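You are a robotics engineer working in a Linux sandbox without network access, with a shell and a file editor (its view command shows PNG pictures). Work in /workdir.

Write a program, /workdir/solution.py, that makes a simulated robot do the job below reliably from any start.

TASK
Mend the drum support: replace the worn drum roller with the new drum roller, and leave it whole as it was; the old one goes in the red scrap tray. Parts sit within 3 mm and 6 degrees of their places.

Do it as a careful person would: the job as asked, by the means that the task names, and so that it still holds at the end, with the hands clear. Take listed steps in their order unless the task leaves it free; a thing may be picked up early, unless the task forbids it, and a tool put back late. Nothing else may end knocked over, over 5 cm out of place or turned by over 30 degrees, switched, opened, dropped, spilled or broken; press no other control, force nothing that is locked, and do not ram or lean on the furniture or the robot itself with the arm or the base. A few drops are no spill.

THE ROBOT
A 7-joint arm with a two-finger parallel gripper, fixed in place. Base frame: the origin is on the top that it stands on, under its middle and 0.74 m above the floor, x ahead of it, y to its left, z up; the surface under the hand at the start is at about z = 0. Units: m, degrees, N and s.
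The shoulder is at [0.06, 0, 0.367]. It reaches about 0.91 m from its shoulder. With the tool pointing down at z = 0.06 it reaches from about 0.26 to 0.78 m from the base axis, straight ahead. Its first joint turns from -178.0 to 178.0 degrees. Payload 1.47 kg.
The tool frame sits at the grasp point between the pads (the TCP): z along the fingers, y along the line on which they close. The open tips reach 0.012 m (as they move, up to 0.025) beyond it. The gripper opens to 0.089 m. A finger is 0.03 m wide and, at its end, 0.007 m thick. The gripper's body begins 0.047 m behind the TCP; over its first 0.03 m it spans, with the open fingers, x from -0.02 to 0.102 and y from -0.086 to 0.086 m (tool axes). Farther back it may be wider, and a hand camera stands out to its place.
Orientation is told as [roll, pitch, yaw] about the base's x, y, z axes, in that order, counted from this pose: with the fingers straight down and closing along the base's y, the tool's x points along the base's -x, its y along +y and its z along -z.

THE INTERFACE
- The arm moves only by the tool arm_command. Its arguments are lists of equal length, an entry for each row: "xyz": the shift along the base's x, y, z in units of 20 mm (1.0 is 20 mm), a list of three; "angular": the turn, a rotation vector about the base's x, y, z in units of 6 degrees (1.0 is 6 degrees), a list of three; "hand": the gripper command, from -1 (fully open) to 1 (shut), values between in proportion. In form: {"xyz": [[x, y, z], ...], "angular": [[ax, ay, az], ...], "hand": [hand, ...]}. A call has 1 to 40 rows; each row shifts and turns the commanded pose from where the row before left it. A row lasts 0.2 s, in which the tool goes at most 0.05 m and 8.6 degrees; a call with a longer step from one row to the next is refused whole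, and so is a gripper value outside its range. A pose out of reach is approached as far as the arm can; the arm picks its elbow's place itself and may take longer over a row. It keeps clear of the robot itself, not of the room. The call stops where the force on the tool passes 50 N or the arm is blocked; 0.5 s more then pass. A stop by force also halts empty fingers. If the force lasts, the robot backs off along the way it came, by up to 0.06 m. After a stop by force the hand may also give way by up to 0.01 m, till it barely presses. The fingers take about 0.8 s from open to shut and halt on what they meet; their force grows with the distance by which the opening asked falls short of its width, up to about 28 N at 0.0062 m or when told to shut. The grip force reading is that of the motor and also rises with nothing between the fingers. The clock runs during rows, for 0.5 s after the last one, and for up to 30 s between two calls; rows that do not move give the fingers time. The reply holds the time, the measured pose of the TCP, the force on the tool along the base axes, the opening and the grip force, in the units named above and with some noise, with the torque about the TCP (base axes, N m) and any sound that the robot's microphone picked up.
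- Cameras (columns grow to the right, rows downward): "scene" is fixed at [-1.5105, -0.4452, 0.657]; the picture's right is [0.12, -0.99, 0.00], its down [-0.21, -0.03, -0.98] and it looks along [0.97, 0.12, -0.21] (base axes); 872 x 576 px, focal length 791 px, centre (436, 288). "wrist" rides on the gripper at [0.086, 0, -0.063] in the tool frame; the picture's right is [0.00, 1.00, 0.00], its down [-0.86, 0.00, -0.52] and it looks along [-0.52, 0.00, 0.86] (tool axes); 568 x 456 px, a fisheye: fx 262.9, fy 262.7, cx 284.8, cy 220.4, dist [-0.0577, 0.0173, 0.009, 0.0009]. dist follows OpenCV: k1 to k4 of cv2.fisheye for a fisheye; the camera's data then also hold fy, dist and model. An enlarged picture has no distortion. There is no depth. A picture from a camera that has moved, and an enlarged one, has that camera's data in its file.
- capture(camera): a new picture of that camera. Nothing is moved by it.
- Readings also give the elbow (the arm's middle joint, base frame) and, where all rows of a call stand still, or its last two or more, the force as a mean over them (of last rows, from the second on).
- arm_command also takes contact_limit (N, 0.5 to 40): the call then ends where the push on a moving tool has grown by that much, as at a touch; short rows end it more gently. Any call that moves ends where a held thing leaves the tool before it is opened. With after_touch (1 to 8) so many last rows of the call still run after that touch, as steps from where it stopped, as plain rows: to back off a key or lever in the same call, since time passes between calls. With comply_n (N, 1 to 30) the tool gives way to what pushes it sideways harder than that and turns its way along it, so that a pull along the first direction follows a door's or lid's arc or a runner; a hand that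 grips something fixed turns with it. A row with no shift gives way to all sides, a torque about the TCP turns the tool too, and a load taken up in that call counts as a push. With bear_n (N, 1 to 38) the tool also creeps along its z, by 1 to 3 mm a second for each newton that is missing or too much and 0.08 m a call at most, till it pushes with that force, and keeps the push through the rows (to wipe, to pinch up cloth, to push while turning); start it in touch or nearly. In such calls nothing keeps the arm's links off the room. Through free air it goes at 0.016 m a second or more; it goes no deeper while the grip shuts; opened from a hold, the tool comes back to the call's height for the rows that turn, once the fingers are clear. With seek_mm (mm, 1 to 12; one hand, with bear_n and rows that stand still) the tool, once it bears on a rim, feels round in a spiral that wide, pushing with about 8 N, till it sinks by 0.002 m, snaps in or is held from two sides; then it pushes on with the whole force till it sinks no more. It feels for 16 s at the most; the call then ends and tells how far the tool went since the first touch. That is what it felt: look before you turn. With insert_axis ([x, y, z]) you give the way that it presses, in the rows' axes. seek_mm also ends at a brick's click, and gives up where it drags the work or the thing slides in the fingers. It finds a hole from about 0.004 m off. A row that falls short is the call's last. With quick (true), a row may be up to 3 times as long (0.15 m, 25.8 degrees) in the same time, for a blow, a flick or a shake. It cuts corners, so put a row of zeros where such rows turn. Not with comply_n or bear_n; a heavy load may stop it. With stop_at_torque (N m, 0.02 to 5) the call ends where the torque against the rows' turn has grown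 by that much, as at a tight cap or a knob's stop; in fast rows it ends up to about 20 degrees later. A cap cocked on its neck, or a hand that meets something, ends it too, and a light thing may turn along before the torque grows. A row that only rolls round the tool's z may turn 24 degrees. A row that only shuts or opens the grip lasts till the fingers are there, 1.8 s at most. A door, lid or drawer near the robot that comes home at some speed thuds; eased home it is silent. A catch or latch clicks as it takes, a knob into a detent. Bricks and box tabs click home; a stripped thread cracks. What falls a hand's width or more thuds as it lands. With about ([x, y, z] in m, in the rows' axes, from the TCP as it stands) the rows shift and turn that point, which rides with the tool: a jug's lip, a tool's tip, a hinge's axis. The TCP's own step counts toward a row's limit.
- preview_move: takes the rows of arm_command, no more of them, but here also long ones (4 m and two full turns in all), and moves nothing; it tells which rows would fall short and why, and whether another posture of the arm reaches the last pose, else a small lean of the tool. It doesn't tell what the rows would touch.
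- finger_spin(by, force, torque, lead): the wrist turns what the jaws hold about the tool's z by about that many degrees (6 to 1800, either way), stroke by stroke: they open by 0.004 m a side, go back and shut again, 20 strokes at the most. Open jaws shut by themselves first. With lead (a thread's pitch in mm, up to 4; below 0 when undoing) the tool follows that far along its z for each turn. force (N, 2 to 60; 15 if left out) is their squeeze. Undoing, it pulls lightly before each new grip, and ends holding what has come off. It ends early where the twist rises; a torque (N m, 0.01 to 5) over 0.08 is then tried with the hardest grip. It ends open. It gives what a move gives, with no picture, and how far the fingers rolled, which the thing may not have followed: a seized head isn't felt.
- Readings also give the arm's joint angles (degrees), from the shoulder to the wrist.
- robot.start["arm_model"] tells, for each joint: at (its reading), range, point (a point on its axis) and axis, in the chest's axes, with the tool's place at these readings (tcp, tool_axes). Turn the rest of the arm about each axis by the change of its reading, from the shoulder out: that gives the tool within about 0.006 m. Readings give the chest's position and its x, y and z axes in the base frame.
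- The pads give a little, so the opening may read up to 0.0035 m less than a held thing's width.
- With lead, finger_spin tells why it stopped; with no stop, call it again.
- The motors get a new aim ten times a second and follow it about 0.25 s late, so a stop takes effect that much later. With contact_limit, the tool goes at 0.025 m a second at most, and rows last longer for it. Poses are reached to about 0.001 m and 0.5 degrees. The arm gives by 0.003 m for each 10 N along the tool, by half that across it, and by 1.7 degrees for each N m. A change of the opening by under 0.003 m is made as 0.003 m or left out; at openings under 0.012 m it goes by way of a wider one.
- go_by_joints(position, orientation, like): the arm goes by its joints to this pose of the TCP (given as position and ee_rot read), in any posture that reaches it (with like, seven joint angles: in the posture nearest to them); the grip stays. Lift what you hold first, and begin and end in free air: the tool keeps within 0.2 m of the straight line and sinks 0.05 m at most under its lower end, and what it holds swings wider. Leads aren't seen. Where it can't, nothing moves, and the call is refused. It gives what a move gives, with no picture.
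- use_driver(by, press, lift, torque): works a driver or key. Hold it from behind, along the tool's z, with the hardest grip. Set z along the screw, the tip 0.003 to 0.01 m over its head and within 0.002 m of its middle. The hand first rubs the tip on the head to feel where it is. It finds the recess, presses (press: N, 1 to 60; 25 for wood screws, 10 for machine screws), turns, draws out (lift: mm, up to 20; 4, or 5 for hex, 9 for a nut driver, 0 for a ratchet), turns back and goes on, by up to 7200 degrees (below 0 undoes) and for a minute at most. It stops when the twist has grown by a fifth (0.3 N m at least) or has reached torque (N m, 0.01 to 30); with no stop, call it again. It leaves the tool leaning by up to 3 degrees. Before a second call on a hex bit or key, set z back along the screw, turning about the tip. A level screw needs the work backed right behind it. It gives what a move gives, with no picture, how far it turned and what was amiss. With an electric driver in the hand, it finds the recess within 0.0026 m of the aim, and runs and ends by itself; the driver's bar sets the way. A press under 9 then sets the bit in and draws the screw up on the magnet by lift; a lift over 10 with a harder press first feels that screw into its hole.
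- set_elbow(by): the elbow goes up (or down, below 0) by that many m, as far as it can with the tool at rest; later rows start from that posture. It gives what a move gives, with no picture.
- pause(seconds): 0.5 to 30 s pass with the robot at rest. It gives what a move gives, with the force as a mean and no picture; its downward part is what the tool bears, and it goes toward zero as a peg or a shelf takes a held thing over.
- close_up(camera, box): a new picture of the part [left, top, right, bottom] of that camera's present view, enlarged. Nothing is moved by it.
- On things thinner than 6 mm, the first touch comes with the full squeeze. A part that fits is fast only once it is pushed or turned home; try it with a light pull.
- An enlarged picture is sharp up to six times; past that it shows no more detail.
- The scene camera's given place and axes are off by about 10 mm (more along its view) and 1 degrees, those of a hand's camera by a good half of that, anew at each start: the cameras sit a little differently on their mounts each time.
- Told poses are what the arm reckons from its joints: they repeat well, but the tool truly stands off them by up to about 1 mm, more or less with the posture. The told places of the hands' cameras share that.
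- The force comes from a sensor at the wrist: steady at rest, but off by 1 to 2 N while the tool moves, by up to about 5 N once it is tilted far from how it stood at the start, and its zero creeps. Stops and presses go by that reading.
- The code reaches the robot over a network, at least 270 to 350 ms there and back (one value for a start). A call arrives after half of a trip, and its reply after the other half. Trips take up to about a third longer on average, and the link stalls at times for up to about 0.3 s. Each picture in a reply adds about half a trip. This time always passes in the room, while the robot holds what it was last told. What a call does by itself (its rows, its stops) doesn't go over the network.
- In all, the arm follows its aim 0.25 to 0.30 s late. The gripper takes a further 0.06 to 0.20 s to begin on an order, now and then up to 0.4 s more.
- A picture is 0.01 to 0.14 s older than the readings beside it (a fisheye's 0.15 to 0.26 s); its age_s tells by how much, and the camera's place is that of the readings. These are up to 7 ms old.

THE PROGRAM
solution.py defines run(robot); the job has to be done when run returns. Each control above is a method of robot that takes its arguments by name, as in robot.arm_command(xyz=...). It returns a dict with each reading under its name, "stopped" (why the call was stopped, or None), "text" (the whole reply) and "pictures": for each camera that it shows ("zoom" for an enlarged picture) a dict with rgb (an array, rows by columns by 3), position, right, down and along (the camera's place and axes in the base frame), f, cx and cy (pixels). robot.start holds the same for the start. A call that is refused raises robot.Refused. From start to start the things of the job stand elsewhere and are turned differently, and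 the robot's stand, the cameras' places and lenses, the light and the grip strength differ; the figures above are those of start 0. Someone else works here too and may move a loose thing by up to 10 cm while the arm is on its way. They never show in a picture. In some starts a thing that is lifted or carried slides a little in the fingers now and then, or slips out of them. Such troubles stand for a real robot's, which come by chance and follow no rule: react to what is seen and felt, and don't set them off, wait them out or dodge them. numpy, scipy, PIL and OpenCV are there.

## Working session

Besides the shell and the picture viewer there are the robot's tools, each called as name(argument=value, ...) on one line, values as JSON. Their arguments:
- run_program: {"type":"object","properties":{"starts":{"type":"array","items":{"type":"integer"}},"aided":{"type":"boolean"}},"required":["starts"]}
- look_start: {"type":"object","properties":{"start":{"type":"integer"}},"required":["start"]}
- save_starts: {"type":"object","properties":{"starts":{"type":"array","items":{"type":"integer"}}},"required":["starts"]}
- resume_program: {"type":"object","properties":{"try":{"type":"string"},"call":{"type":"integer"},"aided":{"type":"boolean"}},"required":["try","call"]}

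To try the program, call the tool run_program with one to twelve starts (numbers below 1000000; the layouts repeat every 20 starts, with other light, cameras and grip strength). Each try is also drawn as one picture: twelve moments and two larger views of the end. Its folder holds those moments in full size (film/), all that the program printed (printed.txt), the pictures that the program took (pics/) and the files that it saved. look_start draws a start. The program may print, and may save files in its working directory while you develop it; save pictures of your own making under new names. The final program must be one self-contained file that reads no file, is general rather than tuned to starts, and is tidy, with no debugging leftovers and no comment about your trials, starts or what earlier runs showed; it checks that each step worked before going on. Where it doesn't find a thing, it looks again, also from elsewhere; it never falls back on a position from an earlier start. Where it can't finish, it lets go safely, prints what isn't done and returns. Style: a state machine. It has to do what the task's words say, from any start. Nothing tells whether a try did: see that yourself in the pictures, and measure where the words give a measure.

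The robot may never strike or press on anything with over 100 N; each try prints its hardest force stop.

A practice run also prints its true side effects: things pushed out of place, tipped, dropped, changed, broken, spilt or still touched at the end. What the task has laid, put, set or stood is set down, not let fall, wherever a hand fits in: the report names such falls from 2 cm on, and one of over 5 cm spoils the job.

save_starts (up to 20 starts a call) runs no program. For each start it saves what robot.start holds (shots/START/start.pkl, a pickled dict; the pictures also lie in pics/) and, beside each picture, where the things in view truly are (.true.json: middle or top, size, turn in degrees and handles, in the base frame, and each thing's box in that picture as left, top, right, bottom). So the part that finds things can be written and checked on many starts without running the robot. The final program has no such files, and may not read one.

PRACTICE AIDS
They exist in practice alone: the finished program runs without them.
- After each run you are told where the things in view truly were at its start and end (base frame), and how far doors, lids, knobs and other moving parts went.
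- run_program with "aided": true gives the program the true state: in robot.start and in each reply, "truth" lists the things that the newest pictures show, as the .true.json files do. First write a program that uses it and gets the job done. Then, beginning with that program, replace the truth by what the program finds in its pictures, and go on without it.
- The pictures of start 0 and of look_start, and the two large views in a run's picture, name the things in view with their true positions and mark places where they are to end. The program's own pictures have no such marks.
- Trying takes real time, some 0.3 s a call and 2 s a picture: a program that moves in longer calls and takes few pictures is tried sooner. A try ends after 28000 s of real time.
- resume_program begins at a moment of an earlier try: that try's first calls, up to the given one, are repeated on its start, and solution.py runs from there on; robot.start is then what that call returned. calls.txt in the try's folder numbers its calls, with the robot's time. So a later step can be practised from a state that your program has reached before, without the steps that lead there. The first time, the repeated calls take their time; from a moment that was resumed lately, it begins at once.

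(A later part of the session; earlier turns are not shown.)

```bash
cd /workdir && ls && wc -l src/*.py dev/* && cat dev/build.sh && cat src/10_geometry.py src/20_view.py
```

```text
__pycache__
dev
pics
runs
shots
solution.py
src
src_v1
start0
  113 src/10_geometry.py
  108 src/20_view.py
  236 src/30_shapes.py
  129 src/40_arm.py
  673 src/50_job.py
   49 dev/base.py
    3 dev/build.sh
   38 dev/exp_drop.py
   15 dev/exp_pull.py
   20 dev/fake_slip.py
   20 dev/geo.py
   40 dev/hook.py
   17 dev/rec.py
   11 dev/sheet.py
  108 dev/vis.py
 1580 total
#!/bin/bash
# usage: build.sh [extra files]  -> solution.py
cd /workdir; cat src/[0-9]*.py "$@" > solution.py; python -m py_compile solution.py && wc -l solution.py
import itertools
from collections import deque
from dataclasses import dataclass
from enum import Enum, auto

import cv2
import numpy as np
from scipy.optimize import least_squares
from scipy.spatial.transform import Rotation

# ---------------------------------------------------------------- geometry
# Lengths are in metres and angles in degrees. A pose is a 4 x 4 matrix.

UP = np.array([0.0, 0.0, 1.0])
DOWNWARD = np.diag([-1.0, 1.0, -1.0])


def norm(v):
    return np.linalg.norm(v, axis=-1)


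def unit(v):
    return v / (norm(v)[..., None] + 1e-12)


def wrap(angle, period=360):
    return (angle + period / 2) % period - period / 2


def heading(v):
    return np.degrees(np.arctan2(v[1], v[0]))


def turn(x=0.0, y=0.0, z=0.0):
    return Rotation.from_rotvec([x, y, z], degrees=True).as_matrix()


def pose(at=(0, 0, 0), axes=np.eye(3)):
    result = np.eye(4)
    result[:3, :3], result[:3, 3] = axes, at
    return result


def upright(at, yaw):
    return pose(at, turn(z=yaw))


def shifted(start, by):
    return pose(by) @ start


def at_height(start, z):
    return shifted(start, (z - start[2, 3]) * UP)


def apply(frame, points):
    return np.asarray(points, float) @ frame[:3, :3].T + frame[:3, 3]


def apply_all(frames, points):
    return points @ frames[:, :3, :3].transpose(0, 2, 1) + frames[:, None, :3, 3]


def spread(half, step):
    """Values from -half to half."""
    return np.arange(-round(half / step), round(half / step) + 1) * step


def poses_around(centre, x=(0,), y=(0,), z=(0,), pitch=(0,), yaw=(0,)):
    """Every combination of these shifts and turns, taken along the axes of a pose."""
    grid = np.stack(np.meshgrid(x, y, z, pitch, yaw), -1).reshape(-1, 5)
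    poses = np.tile(np.eye(4), (len(grid), 1, 1))
    poses[:, :3, 3] = grid[:, :3]
    poses[:, :3, :3] = Rotation.from_euler("yz", grid[:, 3:], degrees=True).as_matrix()
    return centre @ poses


def apart(a, b):
    """The level distance between two poses."""
    return norm(a[:2, 3] - b[:2, 3])


def angle_between(a, b):
    return np.degrees(np.arccos(np.clip(a[:3] @ b[:3], -1, 1)))


# An edge model is an array of (point, tangent) pairs.

def ring(radius, z, at=(0, 0), count=48):
    angles = np.arange(count) * 2 * np.pi / count
    c, s = np.cos(angles), np.sin(angles)
    points = np.column_stack([at[0] + radius * c, at[1] + radius * s, np.full(count, z)])
    return np.stack([points, np.column_stack([-s, c, 0 * c])], 1)


def rings(*profile, count=32):
    return np.concatenate([ring(radius, z, count=count) for radius, z in profile])


def line(start, end, spacing=0.004):
    start, end = np.array(start, float), np.array(end, float)
    count = max(1, int(norm(end - start) / spacing))
    points = start + ((np.arange(count) + 0.5) / count)[:, None] * (end - start)
    return np.stack([points, np.tile(unit(end - start), (count, 1))], 1)


def oblong(half_x, half_y, z, at=(0, 0), spacing=0.004):
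    corners = [(at[0] + i * half_x, at[1] + j * half_y, z) for i, j in ((1, 1), (-1, 1), (-1, -1), (1, -1))]
    return np.concatenate([line(corners[k - 1], corners[k], spacing) for k in range(4)])


def placed(frame, edges):
    return np.stack([apply(frame, edges[:, 0]), edges[:, 1] @ frame[:3, :3].T], 1)


# ---------------------------------------------------------------- pictures

class View:
    """A picture of the wrist camera, with the camera's place corrected by its mount error."""

    def __init__(self, picture, tool, mount):
        self.picture, self.tool = picture, tool
        self.rgb = cv2.GaussianBlur(picture["rgb"].astype(np.float32), (0, 0), 0.8)
        self.centre = np.array([picture["cx"], picture["cy"]])
        self.focal = np.array([picture["f"], picture.get("fy", picture["f"])])
        self.dist = picture.get("dist")
        self.grains = {}
        self.remount(mount)

    def remount(self, mount):
        """Mount: a shift and a rotation vector, both along the tool's axes."""
        told = np.column_stack([self.picture[name] for name in ("right", "down", "along")])
        self.mount = mount
        self.axes = turn(*self.tool[:3, :3] @ mount[3:]) @ told
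        self.origin = self.picture["position"] + self.tool[:3, :3] @ mount[:3]

    def bend(self, angle):
        return angle * np.polyval([*self.dist[::-1], 1.0], angle ** 2)

    def project(self, points):
        v = (np.asarray(points, float) - self.origin) @ self.axes
        if self.dist is None:
            return self.centre + self.focal * v[..., :2] / np.maximum(v[..., 2:], 1e-4)
        angle = np.arctan2(norm(v[..., :2])[..., None], v[..., 2:])
        return self.centre + self.focal * unit(v[..., :2]) * self.bend(angle)

    def on_level(self, pixels, z):
        q = (np.asarray(pixels, float) - self.centre) / self.focal
        off, angles = norm(q)[..., None], np.linspace(0, 1.5, 600)
        angle = np.arctan(off) if self.dist is None else np.interp(off, self.bend(angles), angles)
        rays = np.concatenate([unit(q) * np.sin(angle), np.cos(angle)], -1) @ self.axes.T
        return self.origin + rays * (z - self.origin[2]) / np.minimum(rays[..., 2:], -1e-3)

    def scale(self, points):
        """Pixels per metre at these points."""
        return self.focal[0] / norm(points - self.origin)

    def colours(self, pixels):
        grid = np.atleast_3d(pixels.T).T.astype(np.float32)
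        found = cv2.remap(self.rgb, grid[..., 0], grid[..., 1], cv2.INTER_LINEAR, borderMode=cv2.BORDER_REPLICATE)
        return found.reshape(*pixels.shape[:-1], 3)

    def shows(self, pixels, margin=3):
        return np.all((pixels > margin) & (pixels < np.array(self.rgb.shape[1::-1]) - 1 - margin), -1)

    def nearest_edges(self, edges, reach):
        """For each model edge: the picture's edge within reach, its normal and its weight."""
        pixels = self.project(edges[:, 0])
        along = unit(self.project(edges[:, 0] + 1e-4 * edges[:, 1]) - pixels)
        across = along[:, ::-1] * [1, -1]
        width = max(2.5, reach * np.median(self.scale(edges[:, 0])))
        steps = np.arange(-np.ceil(width) - 1, np.ceil(width) + 1.1, 0.5)
        probes = pixels[:, None] + steps[:, None] * across[:, None]
        shade = np.sqrt(10 + sum(self.colours(probes + k * along[:, None]) for k in (-1.5, 0, 1.5)) / 3)
        slope = norm(shade[:, 2:] - shade[:, :-2])
        before, middle, after, steps = slope[:, :-2], slope[:, 1:-1], slope[:, 2:], steps[2:-2]
        peaks = middle * ((middle >= before) & (middle >= after))
        best = np.arange(len(pixels)), np.argmax(peaks * np.exp(-0.5 * (steps / width) ** 2), 1)
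        curve = np.minimum(before[best] - 2 * middle[best] + after[best], -1e-6)
        offset = steps[best[1]] + 0.25 * np.clip((before[best] - after[best]) / curve, -2, 2)
        weight = np.clip(peaks[best] / 0.5, 0, 1) * self.shows(pixels, width + 2)
        return pixels + offset[:, None] * across, across, weight

    def grain(self, blur):
        """Strength and doubled direction of the edges after a blur of so many pixels, as complex numbers."""
        if blur not in self.grains:
            shade = cv2.GaussianBlur(np.sqrt(10 + self.rgb), (0, 0), blur)
            slope = blur / 8 * (cv2.Sobel(shade, -1, 1, 0) + 1j * cv2.Sobel(shade, -1, 0, 1))
            self.grains[blur] = np.sum(slope ** 2, -1) / (np.sum(np.abs(slope) ** 2, -1) + 0.2)
        return self.grains[blur]

    def edge_support(self, edges, poses, step):
        """For poses about one step apart: how well the picture's edges run along the model's."""
        grain = self.grain(max(1.0, round(1.2 * step * self.scale(poses[len(poses) // 2, :3, 3])) / 2))
        support = []
        for batch in np.array_split(poses, 1 + len(poses) // 4000):
            pixels = self.project(apply_all(batch, edges[:, 0]))
            along = unit(self.project(apply_all(batch, edges[:, 0] + 1e-4 * edges[:, 1])) - pixels) @ [1, 1j]
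            shown = self.shows(pixels)
            at = np.rint(pixels * shown[..., None]).astype(int)
            support.append(np.mean(-(grain[at[..., 1], at[..., 0]] * along.conj() ** 2).real * shown, 1))
        return np.concatenate(support)

    def colour_support(self, colour, spots, poses):
        """For each pose: the share of the spots that show this colour."""
        pixels = self.project(apply_all(poses, spots))
        shown = self.shows(pixels)
        at = np.rint(pixels * shown[..., None]).astype(int)
        return np.mean((colour(*self.rgb[at[..., 1], at[..., 0]].T + 4).T > 1) & shown, 1)

    def patches(self, colour, width, z):
        """Where patches of this colour and of about this width lie, if they are at height z."""
        strength, found = colour(*self.rgb.T + 4).T, []
        for least in (1.0, 1.1, 1.25):
            mask = cv2.morphologyEx((strength > least).astype(np.uint8), cv2.MORPH_OPEN, np.ones((3, 3)))
            _, _, stats, middles = cv2.connectedComponentsWithStats(mask)
            for area, place in zip(stats[1:, cv2.CC_STAT_AREA], self.on_level(middles[1:], z)):
                size = np.sqrt(area * 4 / np.pi) / self.scale(place) / width
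                if 0.55 < size < 1.7 and norm(place) < 1.1 and all(norm(place - old) > width for old in found):
                    found.append(place)
        return found
```

```bash
cd /workdir && cat src/30_shapes.py src/40_arm.py
```

```text
# ---------------------------------------------------------------- the things and how to find them

PLATE_TOP, STEP_TOP, PIN_TOP = 0.012, 0.052, 0.074
AXLES = (-0.075, 0.075)  # along the bracket: the roller's axle, then the pulley's
ROLLER_SEAT, SPACER_SEAT, BAR_SEAT, CAP_SEAT = 0.016, 0.040, 0.052, 0.0625
TRAY_FLOOR, TRAY_RIM = 0.004, 0.030


# A colour test gives more than 1 where a pixel has that colour.

def blue(r, g, b):
    return np.minimum(b / (1.12 * r), b / (1.1 * g))


def orange(r, g, b):
    return np.minimum(r / (1.55 * g), g / (1.15 * b))


def red(r, g, b):
    return np.minimum(r / (1.6 * g), 1.4 * b / g)


def black(r, g, b):
    return np.minimum.reduce([400 / (r + g + b), 1.55 * b / r, 1.2 * r / g])


def brown(r, g, b):
    return np.minimum(r / (1.5 * b), r / (1.12 * g))


class Shape:
    """The look of a thing from above, in a frame at the middle of its underside."""

    def __init__(self, size, marks, period=0, colour=None, spots=None):
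        self.length, self.width, self.height = size
        self.marks = marks
        self.period = period  # the turn after which it looks the same; 0 if it is round
        self.colour, self.spots = colour, spots  # a colour test, and where that colour shows
        self.hull = np.array(list(itertools.product((-0.5, 0.5), (-0.5, 0.5), (0, 1)))) * size
        self.waist = self.height / 2  # the height at which the fingers bear on it
        self.rests = (0,)  # the tilts at which it can lie

    def look(self, view, frame):
        """The edges and the coloured spots that show in this view."""
        return self.marks, self.spots

    def middle(self, frame):
        """A level frame at the middle of the thing."""
        return upright(apply(frame, self.height / 2 * UP), heading(frame[:, 1]) - 90)

    def floor(self, frame):
        return apply(frame, self.hull)[:, 2].min()

    def top(self, frame):
        return apply(frame, self.hull)[:, 2].max()

    def around(self, frame, **ranges):
        middle = self.middle(frame)
        return poses_around(middle, **ranges) @ np.linalg.inv(middle) @ frame

    def attitudes(self, frame, step=15):
        """All the ways in which the thing may lie about the middle of this pose."""
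        yaws = {0: [0], 90: range(-90, 90, step), 180: [0]}
        return [self.middle(frame) @ pose(axes=turn(z=yaw) @ turn(y=tilt)) @ pose(-self.height / 2 * UP)
                for tilt in self.rests for yaw in yaws.get(tilt, range(0, 360, step))]

    def slid(self, view, frame, level):
        """This pose, moved along the line of sight until the thing rests on that level."""
        ray = self.middle(frame)[:3, 3] - view.origin
        return shifted(frame, ray * (level - self.floor(frame)) / ray[2])


class Round(Shape):
    """A solid of revolution, given by (radius, height) pairs. It can be seen from any side.

    Its spots lie just under the surface, so that those seen at a glancing angle count as hidden.
    """

    def __init__(self, profile, marks, colour, spots, rests):
        self.profile = np.array(profile)
        radius, height = self.profile.max(0)
        super().__init__((2 * radius, 2 * radius, height), marks, 0, colour, spots[:, 0])
        self.rims = rings(*profile, count=60)
        self.hull, self.rests = self.rims[::5, 0], rests
        self.waist = np.mean([z for r, z in profile if r == radius])

    def clear(self, points, eye, sense=1):
        """For each point: whether the way to the eye (or away from it) does not lead through the solid."""
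        probes = points[:, None] + sense * np.geomspace(0.0007, self.width, 14)[:, None] * unit(eye - points)[:, None]
        radii = np.interp(probes[..., 2], *self.profile.T[::-1], 0, 0)
        return np.all(norm(probes[..., :2]) > radii - 0.00003, 1)

    def look(self, view, frame):
        eye = apply(np.linalg.inv(frame), view.origin)
        edges, spacing = [self.rims], self.width / 20
        for (r0, z0), (r1, z1) in zip(self.profile, self.profile[1:]):
            cosine = (r0 + (r1 - r0) * (eye[2] - z0) / (z1 - z0)) / (norm(eye[:2]) + 1e-9)
            for sign in (-1, 1) if abs(cosine) < 1 else ():
                out = turn(z=heading(eye) + sign * np.degrees(np.arccos(cosine)))[:, 0]
                edges.append(line(r0 * out + z0 * UP, r1 * out + z1 * UP, spacing))
        edges = np.concatenate(edges)
        outline = edges[self.clear(edges[:, 0], eye) & self.clear(edges[:, 0], eye, -1)]
        edges = np.concatenate([outline, self.marks[self.clear(self.marks[:, 0], eye)]])
        # Foreshortened edges are thinned out, so that they do not outweigh the others.
        seen = norm(np.cross(edges[:, 1], unit(edges[:, 0] - eye)))
        edges = edges[np.diff(np.cumsum(seen).astype(int), prepend=0) > 0]
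        return edges, self.spots[self.clear(self.spots, eye)]


def roller(colour):
    faces = rings(*((radius, 0.012 + side * half) for side in (-1, 1)
                    for radius, half in ((0.0207, 0.0107), (0.011, 0.012), (0.0065, 0.012))))
    return Round([(0.011, 0), (0.011, 0.0009), (0.029, 0.001), (0.029, 0.023), (0.011, 0.0231), (0.011, 0.024)],
                 faces, colour, rings((0.025, 0.0013), (0.0287, 0.012), (0.025, 0.0227), count=12), (0, 90))


CAP = Round([(0.011, 0), (0.011, 0.0105), (0.01295, 0.014), (0.01295, 0.0186), (0.0119, 0.020)], rings((0.00425, 0)),
            blue, rings((0.008, 0.0003), (0.0107, 0.005), (0.0126, 0.016), (0.008, 0.0197), count=12), (0, 79, 180))
SPACER = Round([(0.012, 0), (0.012, 0.011)], rings((0.0065, 0), (0.0065, 0.011)),
               orange, rings((0.0095, 0.0003), (0.0117, 0.0055), (0.0095, 0.0107), count=12), (0, 90))
WORN_ROLLER, NEW_ROLLER = roller(brown), roller(black)
BAR = Shape((0.190, 0.028, 0.010), np.concatenate([oblong(0.095, 0.0139, 0.0097, spacing=0.005),
                                                   *(ring(0.0046, 0.010, (x, 0), 20) for x in AXLES)]), 180)
PIN = Shape((0.012, 0.012, PIN_TOP), rings((0.0025, PIN_TOP), (0.00395, PIN_TOP - 0.0015)))
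TRAY = Shape((0.14, 0.14, TRAY_RIM), oblong(0.0695, 0.0695, TRAY_RIM - 0.001, spacing=0.01), 90,
             red, oblong(0.058, 0.058, TRAY_RIM, spacing=0.023)[:, 0])
BRACKET = Shape((0.25, 0.10, PIN_TOP), np.concatenate([
    oblong(0.1245, 0.0495, PLATE_TOP, spacing=0.007), oblong(0.040, 0.007, PLATE_TOP, (0, -0.034)),
    ring(0.027, 0.038, (AXLES[1], 0), 24)]), 360)


def likeliest(view, shape, groups, step, count=1):
    """The likeliest poses out of several groups. Within a group they look alike and lie about one step apart."""
    found = []
    for poses in groups:
        edges, spots = shape.look(view, poses[len(poses) // 2])
        score = view.edge_support(edges[::1 + len(edges) // 70], poses, step)
        if shape.colour:
            score += 0.6 * view.colour_support(shape.colour, spots, poses)
        for _ in range(count):
            found.append((score.max(), poses[np.argmax(score)]))
            score[norm(poses[:, :3, 3] - found[-1][1][:3, 3]) < 0.6 * shape.width] = -1
    return [frame for _, frame in sorted(found, key=lambda pair: -pair[0])[:count]]


def fit(view, shape, guess, slack, reach=0.002):
    """Lays the shape's edges on the picture's. Slack: the likely error of the guess along and about its level axes.

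    Returns the pose and its quality: the share of edges matched, lessened where the colour is wrong.
    """
    def moved(u):
        change = u * slack
        return middle @ pose(change[:3], turn(*change[3:])) @ inner

    def misses(u):
        return np.sum((view.project(apply(moved(u), edges[:, 0])) - targets) * normals, 1)

    def residuals(u):
        scaled = misses(u) / np.maximum(reach * scale / 4, 0.4)
        return np.concatenate([weights * np.sign(scaled) * np.sqrt(np.log1p(scaled ** 2)), u / 2])

    middle, u = shape.middle(guess), np.zeros(6)
    inner = np.linalg.inv(middle) @ guess
    for reach in np.geomspace(max(reach, 0.0006), 0.0006, 3):
        edges, spots = shape.look(view, moved(u))
        in_room = placed(moved(u), edges)
        targets, normals, weights = view.nearest_edges(in_room, reach)
        scale = view.scale(in_room[:, 0])
        u = least_squares(residuals, u, max_nfev=20).x
    shown = view.shows(targets, 12)
    quality = np.sum(weights * (np.abs(misses(u)) < np.maximum(0.0003 * scale, 0.8))) / max(shown.sum(), len(edges) / 2)
    if shape.colour:
        quality *= min(1.0, view.colour_support(shape.colour, spots, moved(u)[None])[0] / 0.5)
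    return moved(u), quality


def find(view, shape, guesses, span, step=0.0015, rise=0.001, rock=0):
    """Finds a thing within span of one of the guesses, about rise off its level and rock off its tilt."""
    yaws = spread(6, np.degrees(2 * step / shape.length)) if shape.period else (0,)
    groups = [shape.around(guess, x=spread(span, step), y=spread(span, step), yaw=yaws) for guess in guesses]
    slack = np.array([max(2 * step, rise)] * 2 + [rise, rock, rock, max(rock, 3 if shape.period else 0)])
    starts = likeliest(view, shape, groups, step, min(len(guesses), 6))
    return max((fit(view, shape, start, slack, 1.3 * step) for start in starts), key=lambda found: found[1])


class Camera:
    """The wrist camera."""

    def __init__(self, robot, arm):
        self.robot, self.arm = robot, arm
        self.first = View(robot.start["pictures"]["wrist"], arm.tool, np.zeros(6))

    def place_in_tool(self):
        return apply(np.linalg.inv(self.first.tool), self.first.origin)

    def whole(self):
        return View(self.robot.capture(camera="wrist")["pictures"]["wrist"], self.arm.tool, self.first.mount)

    def zoom(self, points, margin=0.01):
        """An enlarged picture that holds these points."""
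        pixels = self.first.project(apply(self.first.tool @ np.linalg.inv(self.arm.tool), points))
        limits = np.array(self.first.rgb.shape[1::-1])
        half = np.max(np.ptp(pixels, axis=0)) / 2 + margin * self.first.focal[0] / self.range_to(points)
        half = np.clip(half, 48, 150)
        middle = np.clip((pixels.min(0) + pixels.max(0)) / 2, half, limits - half)
        reply = self.robot.close_up(camera="wrist", box=[*(middle - half).tolist(), *(middle + half).tolist()])
        return View(reply["pictures"]["zoom"], self.arm.tool, self.first.mount)

    def range_to(self, points):
        return norm(np.mean(points, 0) - apply(self.arm.tool, self.place_in_tool()))

    def calibrate(self, sightings, axles):
        """Finds the mount error from sightings (view, axle, the cap's pose) of both caps from several sides.

        Returns the level places of the two axles and the typical error that is left.
        """
        seen = []
        for view, axle, cap in sightings:
            head = apply(cap, (0, 0, 0.018))
            seen.append((view, axle, view.project(head), norm(head - view.origin)))

        def residuals(x):
            errors = [*x[:3] / 0.006, *x[3:6] / 0.7, (norm(x[6:8] - x[8:10]) - np.ptp(AXLES)) / 0.0003]
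            for view, axle, pixel, distance in seen:
                view.remount(x[:6])
                head = np.array([*x[6 + 2 * axle:8 + 2 * axle], CAP_SEAT + 0.018])
                errors += [*(view.project(head) - pixel) / view.scale(head) / 0.0003,
                           (norm(head - view.origin) / distance - 1) / 0.02]
            return errors

        start = np.concatenate([self.first.mount, np.ravel(axles)])
        x = least_squares(residuals, start, x_scale=[0.001] * 3 + [0.1] * 3 + [0.001] * 4, loss="soft_l1").x
        self.first.remount(x[:6])
        return x[6:].reshape(2, 2), 0.0003 * np.sqrt(np.mean(np.square(residuals(x)[7:])))


# ---------------------------------------------------------------- the arm

SHOULDER = np.array([0.06, 0.0])
FULL_GAP = 0.0887


class Setback(Exception):
    """A step did not work and may be tried again."""


class Slipped(Setback):
    """The held part has left the fingers."""


def polar(point):
    """Azimuth and radius of a point, seen from the shoulder."""
    return heading(point[:2] - SHOULDER), norm(point[:2] - SHOULDER)


def from_polar(azimuth, radius, z):
    return np.array([*SHOULDER, z]) + radius * turn(z=azimuth)[:, 0]


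def hand_axes(yaw, tilt=0.0):
    """Fingers down, the camera towards yaw; a tilt swings the fingers towards the camera's side."""
    return turn(z=yaw) @ turn(y=-tilt) @ np.diag([1.0, -1.0, -1.0])


def tip_depth(gap):
    """How far the fingertips reach beyond the TCP at this opening."""
    return np.sqrt(0.055 ** 2 - (gap / 2 - 0.0089) ** 2) - 0.030


def route(start, end, step):
    """Poses from start to end that go round the shoulder and never wind the wrist up."""
    def split(frame):
        azimuth, radius = polar(frame[:3, 3])
        yaw = heading(frame[:3, 1]) + 90
        rest = Rotation.from_matrix(hand_axes(yaw).T @ frame[:3, :3]).as_rotvec(degrees=True)
        return np.array([azimuth, radius, frame[2, 3], azimuth + wrap(yaw - azimuth), *rest])

    first, change = split(start), split(end) - split(start)
    length = norm([np.radians(change[0]) * (first[1] + max(change[1], 0)), *change[1:3]])
    count = int(max(1, np.ceil(length / step), np.ceil(norm(change[3:]) / 7)))
    stages = first + np.linspace(0, 1, count + 1)[:, None] * change
    return [pose(from_polar(*stage[:3]), hand_axes(stage[3]) @ turn(*stage[4:])) for stage in stages]


def rows_of(poses, hand):
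    pairs = list(zip(poses, poses[1:]))
    turns = [Rotation.from_matrix(b[:3, :3] @ a[:3, :3].T).as_rotvec(degrees=True) for a, b in pairs]
    return {"xyz": [((b - a)[:3, 3] / 0.02).tolist() for a, b in pairs],
            "angular": [(angles / 6).tolist() for angles in turns], "hand": [hand] * len(pairs)}


class Arm:
    """Moves the tool and keeps its latest readings."""

    def __init__(self, robot):
        self.robot = robot
        self.held_width = None
        self.sounds = ""
        self.read(robot.start)
        self.aim = self.tool
        self.hand = float(np.clip(1 - 2 * self.gap / FULL_GAP, -1, 1))

    def read(self, reply):
        axes = Rotation.from_euler("xyz", reply["ee_rot"], degrees=True).as_matrix() @ DOWNWARD
        self.tool = pose(reply["position"], axes)
        self.force = np.array(reply["wrist_force"], float)
        self.gap = reply["finger_gap"]
        self.sounds += "".join(line for line in reply.get("text", "").splitlines() if line.startswith("heard"))
        self.stopped = reply.get("stopped")

    def check_hold(self):
        if self.held_width and (self.gap < 0.5 * self.held_width or "left" in (self.stopped or "")):
            self.held_width = None
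            raise Slipped("it slipped out of the fingers")

    def follow(self, poses, **options):
        """One call along these poses. The next starts from the measured pose, unless the tool is loaded."""
        before = self.force
        self.read(self.robot.arm_command(**rows_of(poses, self.hand), **options))
        loaded = max(norm(self.force), norm(before)) > 2.5 and norm((self.tool - poses[-1])[:3, 3]) < 0.03
        self.aim = poses[-1] if loaded and not self.stopped and "bear_n" not in options else self.tool
        self.check_hold()

    def move(self, target, step=0.035, still=0, **options):
        """Goes to a pose; tells whether it got there without a stop."""
        poses = route(self.aim, target, step) + [target] * still
        for first in range(0, len(poses) - 1, 40):
            self.follow(poses[first:first + 41], **options)
            if self.stopped:
                return False
        return True

    def go(self, target, **options):
        """Goes to a pose through free air."""
        if not self.move(target, **options):
            raise Setback(f"the arm was stopped: {self.stopped}")

    def rise(self, z):
        if self.aim[2, 3] < z - 0.002:
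            self.go(at_height(self.aim, z))

    def feel(self, target, force, step=0.002):
        """Goes slowly towards a pose; tells whether it touched something."""
        return not self.move(target, step, contact_limit=force)

    def swing(self, target):
        """Goes to a pose high above the bench and takes an elbow-up posture there."""
        azimuth = polar(target[:3, 3])[0]
        like = [azimuth, 0, 0, 110, 0, 70, wrap(azimuth - heading(target[:3, 1]) - 90)]
        angles = Rotation.from_matrix(target[:3, :3] @ DOWNWARD).as_euler("xyz", degrees=True)
        self.read(self.robot.go_by_joints(position=target[:3, 3].tolist(), orientation=angles.tolist(),
                                          like=[float(angle) for angle in like]))
        self.aim = self.tool
        self.check_hold()

    def reaches(self, over, target):
        poses = route(self.aim, over, 0.1)[::3] + route(over, target, 0.03)
        return "every row is in reach" in self.robot.preview_move(**rows_of(poses, self.hand))["text"]

    def set_gap(self, gap):
        self.held_width = None
        self.hand = float(np.clip(1 - 2 * gap / FULL_GAP, -1, 1))
        self.read(self.robot.arm_command(**rows_of([self.aim] * 2, self.hand)))
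```

```bash
cd /workdir && sed -n 1,340p src/50_job.py
```

```text
# ---------------------------------------------------------------- the job

CLEAR = 0.090  # fingertips and held parts cross the support at this height
LOOKOUT = 0.330  # height of the TCP for wide views, well over the leaflet
RIGHTING = 60  # the hand's tilt that turns a tipped part onto its next side
GOOD, SURE = 0.45, 0.7  # qualities of a fit: believed, and beyond doubt
TRIES = 8  # for each step


class State(Enum):
    FIND_SUPPORT = auto()
    CALIBRATE = auto()
    NEXT_STEP = auto()
    LOCATE = auto()
    GRASP = auto()
    LIFT = auto()
    RIGHT = auto()
    PARK = auto()
    SCRAP = auto()
    ALIGN = auto()
    INSERT = auto()
    PRESS = auto()
    CHECK = auto()
    GIVE_UP = auto()
    RETIRE = auto()


@dataclass(eq=False)
class Part:
    name: str
    shape: Shape
    axles: tuple  # which axles it sits on
    seat: float  # height of its underside there
    bite: float  # height of the fingertips over its underside in a grip
    mounted: bool = True
    pose: np.ndarray = None  # where it was last seen or put
    lost: bool = False

    def tilt(self):
        return angle_between(self.pose[:, 2], UP)

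    def tipped(self):
        return self.tilt() > 35


def lookout(point):
    """A tool pose high over the bench that has this point in the middle of the picture."""
    azimuth, radius = polar(point)
    stand = np.clip(radius - 0.02, 0.28, 0.56)
    tilt = np.clip(heading((0.38, radius - stand - 0.086)) + 23, 0, 45)
    return pose(from_polar(azimuth, stand, LOOKOUT), hand_axes(azimuth, tilt))


def reach_tilt(point):
    """The outward tilt that the hand needs to reach this point on the bench."""
    return float(np.clip((polar(point)[1] - 0.69) / 0.0033, 0, 40))


def facing_out(yaw, point):
    """This direction or its opposite, whichever points away from the shoulder."""
    azimuth = polar(point)[0]
    return azimuth + wrap(yaw - azimuth, 180)


def caps_in(view):
    """The level places of the two caps on the support, or None."""
    best, places = 0.25, None
    for first, second in itertools.permutations(view.patches(blue, CAP.width, CAP_SEAT + 0.014), 2):
        if abs(norm(second - first) - np.ptp(AXLES)) < 0.025:
            frame = at_height(upright((first + second) / 2, heading(second - first)), 0)
            poses = poses_around(frame, spread(0.012, 0.003), spread(0.012, 0.003), yaw=spread(4, 2))
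            support = view.edge_support(BRACKET.marks, poses, 0.003).max()
            if support > best:
                best, places = support, np.array([first[:2], second[:2]])
    return places


def candidates(view, shape, point, levels):
    """Rough poses of what may be this thing in a wide view about this point, the likeliest first."""
    if shape in (CAP, SPACER):
        places = view.patches(shape.colour, shape.width, shape.height / 2)
        yield from (at_height(pose(place), 0) for place in sorted(places, key=lambda place: norm(place - point))[:8])
        return
    step = 0.006 if shape.period else 0.004
    yaws = spread(shape.period / 2, np.degrees(2 * step / shape.length)) if shape.period else (0,)
    span = spread(0.2, step)
    first, *tipped = shape.attitudes(at_height(pose(point), levels[0]), 30)
    for ways in [*([at_height(first, level)] for level in levels), tipped]:
        yield from likeliest(view, shape, [shape.around(way, x=span, y=span, yaw=yaws) for way in ways], step, 3)


def hand_points(gap):
    """Points on the fingers, the gripper's body and the wrist, in the tool frame."""
    tip = tip_depth(gap)
    fingers = [(x, side * (gap / 2 + out), tip - up) for x in (-0.015, 0, 0.015) for side in (-1, 1)
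               for out, up in ((0, 0), (0.008, 0), (0.018, 0.025), (0.035, 0.05))]
    body = itertools.product(np.linspace(-0.02, 0.102, 7), spread(0.08, 0.02), [-0.047])
    wrist = itertools.product([-0.045], spread(0.06, 0.02), np.linspace(-0.08, -0.2, 7))
    return np.array([*fingers, *body, *wrist])


class Job:
    """The state machine. Each state's method returns the next state."""

    def __init__(self, robot):
        self.robot = robot
        self.arm = Arm(robot)
        self.camera = Camera(robot, self.arm)
        roller_cap = Part("cap of the roller's axle", CAP, (0,), CAP_SEAT, 0.004)
        pulley_cap = Part("cap of the pulley's axle", CAP, (1,), CAP_SEAT, 0.004)
        bar = Part("keeper bar", BAR, (0, 1), BAR_SEAT, 0.0025)
        spacer = Part("spacer", SPACER, (0,), SPACER_SEAT, 0.003)
        worn = Part("worn roller", WORN_ROLLER, (0,), ROLLER_SEAT, 0.009)
        new = Part("new roller", NEW_ROLLER, (0,), ROLLER_SEAT, 0.0125, mounted=False, lost=True)
        self.parts = [roller_cap, pulley_cap, bar, spacer, worn, new]
        self.steps = deque([(part, State.PARK) for part in (roller_cap, pulley_cap, bar, spacer)]
                           + [(worn, State.SCRAP)]
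                           + [(part, State.ALIGN) for part in (new, spacer, bar, pulley_cap, roller_cap)])
        self.part = self.goal = None  # the present step
        self.setbacks = 0
        self.grip = None  # swing, tilt and offset of the hand on the part
        self.failed_yaws = []  # of grips that did not work in this step
        self.held = None  # the held part's pose in the tool frame
        self.axles = None  # level places of the roller's and the pulley's axle
        self.yaw = None  # of the hand when it works on the support
        self.bench = None  # a wide view of the bench round the support
        self.taken = []  # points on the bench where something else was seen or felt
        self.tray = None

    def run(self):
        state = State.FIND_SUPPORT
        while state:
            if self.setbacks >= TRIES and state not in (State.GIVE_UP, State.RETIRE):
                state = State.GIVE_UP
            try:
                state = getattr(self, state.name.lower())()
            except (Setback, self.robot.Refused) as trouble:
                state = self.recover(state, trouble)

    def recover(self, state, trouble):
        """Chooses the state in which to try again."""
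        print(f"{self.part.name if self.part else 'support'}, {state.name.lower()}: {trouble}")
        self.setbacks += 1
        if isinstance(trouble, Slipped):
            self.part.pose = at_height(self.arm.tool @ self.held, 0)
            self.part.mounted, self.part.lost, self.held = False, True, None
        if state is State.RETIRE:
            return None
        if state is State.GIVE_UP:
            return State.RETIRE
        if self.part is None:
            return State.FIND_SUPPORT
        if self.held is None:
            return State.LOCATE
        return State.RIGHT if self.part.tipped() else self.goal

    # ------------------------------------------------------------ what is where

    def support(self):
        """The bracket's pose: x runs from the roller to the pulley, y towards the leaflet."""
        return upright((*self.axles.mean(0), 0), heading(self.axles[1] - self.axles[0]))

    def over_support(self, frame):
        return np.all(np.abs(apply(np.linalg.inv(self.support()), frame[:3, 3])[:2]) < (0.14, 0.07))

    def seat_of(self, part):
        along = heading(self.axles[1] - self.axles[0])
        return upright((*self.axles[list(part.axles)].mean(0), part.seat), self.yaw + wrap(along - self.yaw, 180))

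    def place_of(self, part):
        return self.seat_of(part) if part.mounted else part.pose

    def obstacles(self):
        """Blocks (pose, half length, half width, rounding, top) round everything known but the present part."""
        support = self.support()
        blocks = [(support @ pose((x, y, 0)), *size) for x, y, *size in (
            (0, 0, 0.125, 0.05, 0, PLATE_TOP), (0, 0.047, 0.125, 0.003, 0, 0.026),  # the plate and its lip
            (AXLES[1], 0, 0, 0, 0.027, SPACER_SEAT), (AXLES[1], 0, 0, 0, 0.012, STEP_TOP),  # the pulley and its spacer
            (AXLES[0], 0, 0, 0, 0.006, PIN_TOP), (AXLES[1], 0, 0, 0, 0.006, PIN_TOP),
            (0, 0.33, 0.25, 0.13, 0, 0.27))]  # the leaflet
        for part in self.parts:
            if part is not self.part and not part.lost:
                shape, place = part.shape, self.place_of(part)
                size = (shape.length / 2, shape.width / 2, 0) if shape.period else (0, 0, shape.width / 2)
                blocks.append((shape.middle(place), *size, shape.top(place)))
        if self.tray is not None:
            blocks += [(self.tray @ upright((0, 0, 0), side) @ pose((0.067, 0, 0)), 0.003, 0.07, 0, TRAY_RIM)
                       for side in (0, 90, 180, 270)]
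        return blocks

    def clearance(self, points):
        """How far these points keep off all obstacles; below 0 if they reach into one."""
        gaps = []
        for frame, half_x, half_y, rounding, top in self.obstacles():
            out = np.abs(apply(np.linalg.inv(frame), points)[:, :2]) - (half_x, half_y)
            beside = norm(np.maximum(out, 0)) + np.minimum(out.max(1), 0) - rounding
            gaps.append(np.maximum(beside, points[:, 2] - top).min())
        return min(gaps)

    def look_at(self, shape, frame, margin=0.015):
        return self.camera.zoom(apply(frame, shape.hull), margin)

    def sight(self, place, span):
        """Takes a close look at the present part, which should be about this place."""
        shape = self.part.shape
        view = self.look_at(shape, place)
        found = [find(view, shape, [place], span, rise=0.0015)]
        if found[0][1] < SURE and not self.part.mounted:
            ways = [shape.slid(view, way, shape.floor(place)) for way in shape.attitudes(place)]
            found.append(find(view, shape, [place, *ways], span, rise=0.002, rock=6))
        return max(found, key=lambda pair: pair[1])

    def survey(self, point):
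        """Takes a wide view of the bench about this point."""
        self.arm.rise(LOOKOUT)
        self.arm.go(lookout(point), still=2)
        return self.camera.whole()

    def search(self, shape, about, levels, others=()):
        """Looks for a thing from ever more lookouts. Others: the middles of known things that look like it."""
        around = [about + 0.2 * turn(z=angle + 25 * self.setbacks)[:, 0] for angle in range(0, 360, 60)]
        for point in [about, *(point for point in around if 0.2 < polar(point)[1] < 0.95)]:
            wide = self.survey(point)
            self.taken += wide.patches(blue, CAP.width, CAP.height / 2)
            for guess in candidates(wide, shape, point, levels):
                ray = unit(shape.middle(guess)[:3, 3] - wide.origin)
                if all(norm(np.cross(other - wide.origin, ray)) > 0.5 * shape.width for other in others):
                    seen = self.examine(shape, guess, wide.tool)
                    if seen is not None:
                        return seen
        raise Setback("it was not found")

    def examine(self, shape, guess, stand):
        """Sights a thing from two sides. Returns its pose, or None if it is something else, such as a drawing."""
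        if apart(stand, self.arm.aim) > 0.01:
            self.arm.go(stand, still=2)
        first = self.look_at(shape, guess, 0.025)
        ways = [shape.slid(first, way, level) for way in shape.attitudes(guess) for level in (0.002, 0.045)]
        seen, quality = find(first, shape, ways, 0.012, rise=0.01, rock=6)
        note('first', shape.width, shape.middle(seen)[:3, 3], angle_between(seen[:, 2], UP), quality)
        if quality < GOOD:
            return None
        swing = np.copysign(15, wrap(polar(seen[:3, 3])[0] - polar(stand[:3, 3])[0]))
        self.arm.go(upright((*SHOULDER, 0), swing) @ pose((*-SHOULDER, 0)) @ stand, still=2)
        ray = np.array([shape.slid(first, seen, level) for level in np.arange(-0.01, 0.1, 0.001)])
        second = self.camera.zoom(apply_all(ray, shape.hull).reshape(-1, 3))
        guess = likeliest(second, shape, [ray], 0.001)[0]
        seen, quality = find(second, shape, [guess, *shape.attitudes(guess)], 0.003, rock=3)
        note('second', shape.width, shape.middle(seen)[:3, 3], angle_between(seen[:, 2], UP), quality, shape.floor(seen))
        rests = -0.007 < shape.floor(seen) < (PIN_TOP if self.over_support(seen) else 0.025)
        return seen if quality > GOOD and rests else None

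    def find_part(self, part):
        others = [other.shape.middle(self.place_of(other))[:3, 3] for other in self.parts
                  if other is not part and other.shape.width == part.shape.width and not other.lost]
        if part.shape is SPACER:
            others.append(np.array([*self.axles[1], SPACER_SEAT + SPACER.height / 2]))
        about = apply(self.support(), (-0.3, 0, 0)) if part.pose is None else part.pose[:3, 3]
        part.pose = self.search(part.shape, about, (0.002, part.seat), others)
        part.lost = False

    def find_tray(self, about):
        self.tray = at_height(TRAY.middle(self.search(TRAY, about, (0,))), 0)

    def find_bracket(self):
        """Finds the support again after it has been moved."""
        self.bench = self.survey(self.support()[:3, 3])
        span = spread(0.13, 0.005)
        poses = poses_around(self.support(), span, span, yaw=spread(45, 2.25))
        guess = likeliest(self.bench, BRACKET, [poses], 0.005)[0]
        seen, quality = find(self.look_at(BRACKET, guess), BRACKET, [guess], 0.006, rise=0.0003)
        note('bracket', 0, seen, quality)
        if quality < GOOD / 2:
            raise Setback("the support was not found")
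        self.axles = apply(seen, [(x, 0, 0) for x in AXLES])[:, :2]
        self.yaw = facing_out(heading(seen[:, 0]), seen[:3, 3])

    def free_spots(self):
        """Bare places within easy reach on the bench in front of the support, with room for the fingers."""
        support, shape = self.support(), self.part.shape

        def tint(points):
            colours = self.bench.colours(self.bench.project(points)) + 4
            return np.log(colours[:, [0, 2]] / colours[:, 1:2])

        bare = np.median(tint(apply(support, oblong(0.14, 0.08, 0)[:, 0])), 0)
        area = poses_around(pose(), spread(shape.length / 2 + 0.016, 0.008), spread(shape.width / 2 + 0.032, 0.008))
        spots = poses_around(support, spread(0.2, 0.015), np.arange(-0.12, -0.3, -0.015))
        for spot in sorted(spots, key=lambda spot: apart(spot, self.seat_of(self.part))):
            points = apply(spot, area[:, :3, 3])
            if (all(0.22 < polar(point)[1] < 0.75 for point in points[::5]) and 0.28 < polar(spot[:3, 3])[1] < 0.68
                    and all(norm(points - point).min() > 0.016 for point in self.taken)
                    and self.clearance(points) > 0.003 and np.mean(norm(tint(points) - bare) < 0.3) > 0.9):
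                yield upright(spot[:3, 3], self.yaw)
        raise Setback("there is no free place on the bench")

    # ------------------------------------------------------------ handling

    def lowest(self, tool):
        """Height of the lowest point of the hand and of what it holds."""
        points = hand_points(self.arm.gap)
        if self.held is not None:
            points = np.concatenate([points, apply(self.held, self.part.shape.hull)])
        return apply(tool, points)[:, 2].min()

    def raised(self, tool, z):
        """This tool pose, lifted until nothing hangs lower than z."""
        return shifted(tool, max(0.0, z - self.lowest(tool)) * UP)

    def leave(self):
        """Goes straight up to where the hand may cross the support."""
        self.arm.rise(self.raised(self.arm.aim, CLEAR)[2, 3])

    def travel(self, target):
        """Goes up, across and down to a pose, and comes to rest there. From a lookout it feels its way down."""
        self.leave()
        over = self.raised(target, CLEAR)
        if self.arm.aim[2, 3] > LOOKOUT - 0.05:
            self.arm.go(at_height(over, self.arm.aim[2, 3]))
            self.arm.go(over, contact_limit=10)
        elif apart(over, self.arm.aim) > 0.003 and over[2, 3] > target[2, 3] + 0.003:
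            self.arm.go(over)
        self.arm.go(target, still=2)

    def holding_at(self, place):
        """The tool pose that brings the held part to this place."""
        return place @ np.linalg.inv(self.held)

    def opening(self):
        return self.part.shape.width + 0.022

    def grip_pose(self, swing, tilt, aside):
        """Swing counts from the part's own direction; aside moves the part across the fingers, from the camera."""
        part, shape = self.part, self.part.shape
        axes, slope = hand_axes(heading(shape.middle(part.pose)[:, 0]) + swing, tilt), np.sin(np.radians(tilt))
        base, bite = (shape.floor(part.pose), 0.002) if part.tipped() else (part.pose[2, 3], part.bite)
        point = apply(part.pose, shape.waist * UP)
        point[2] = max(base, 0) + bite + 0.015 * abs(slope) - aside * slope
```

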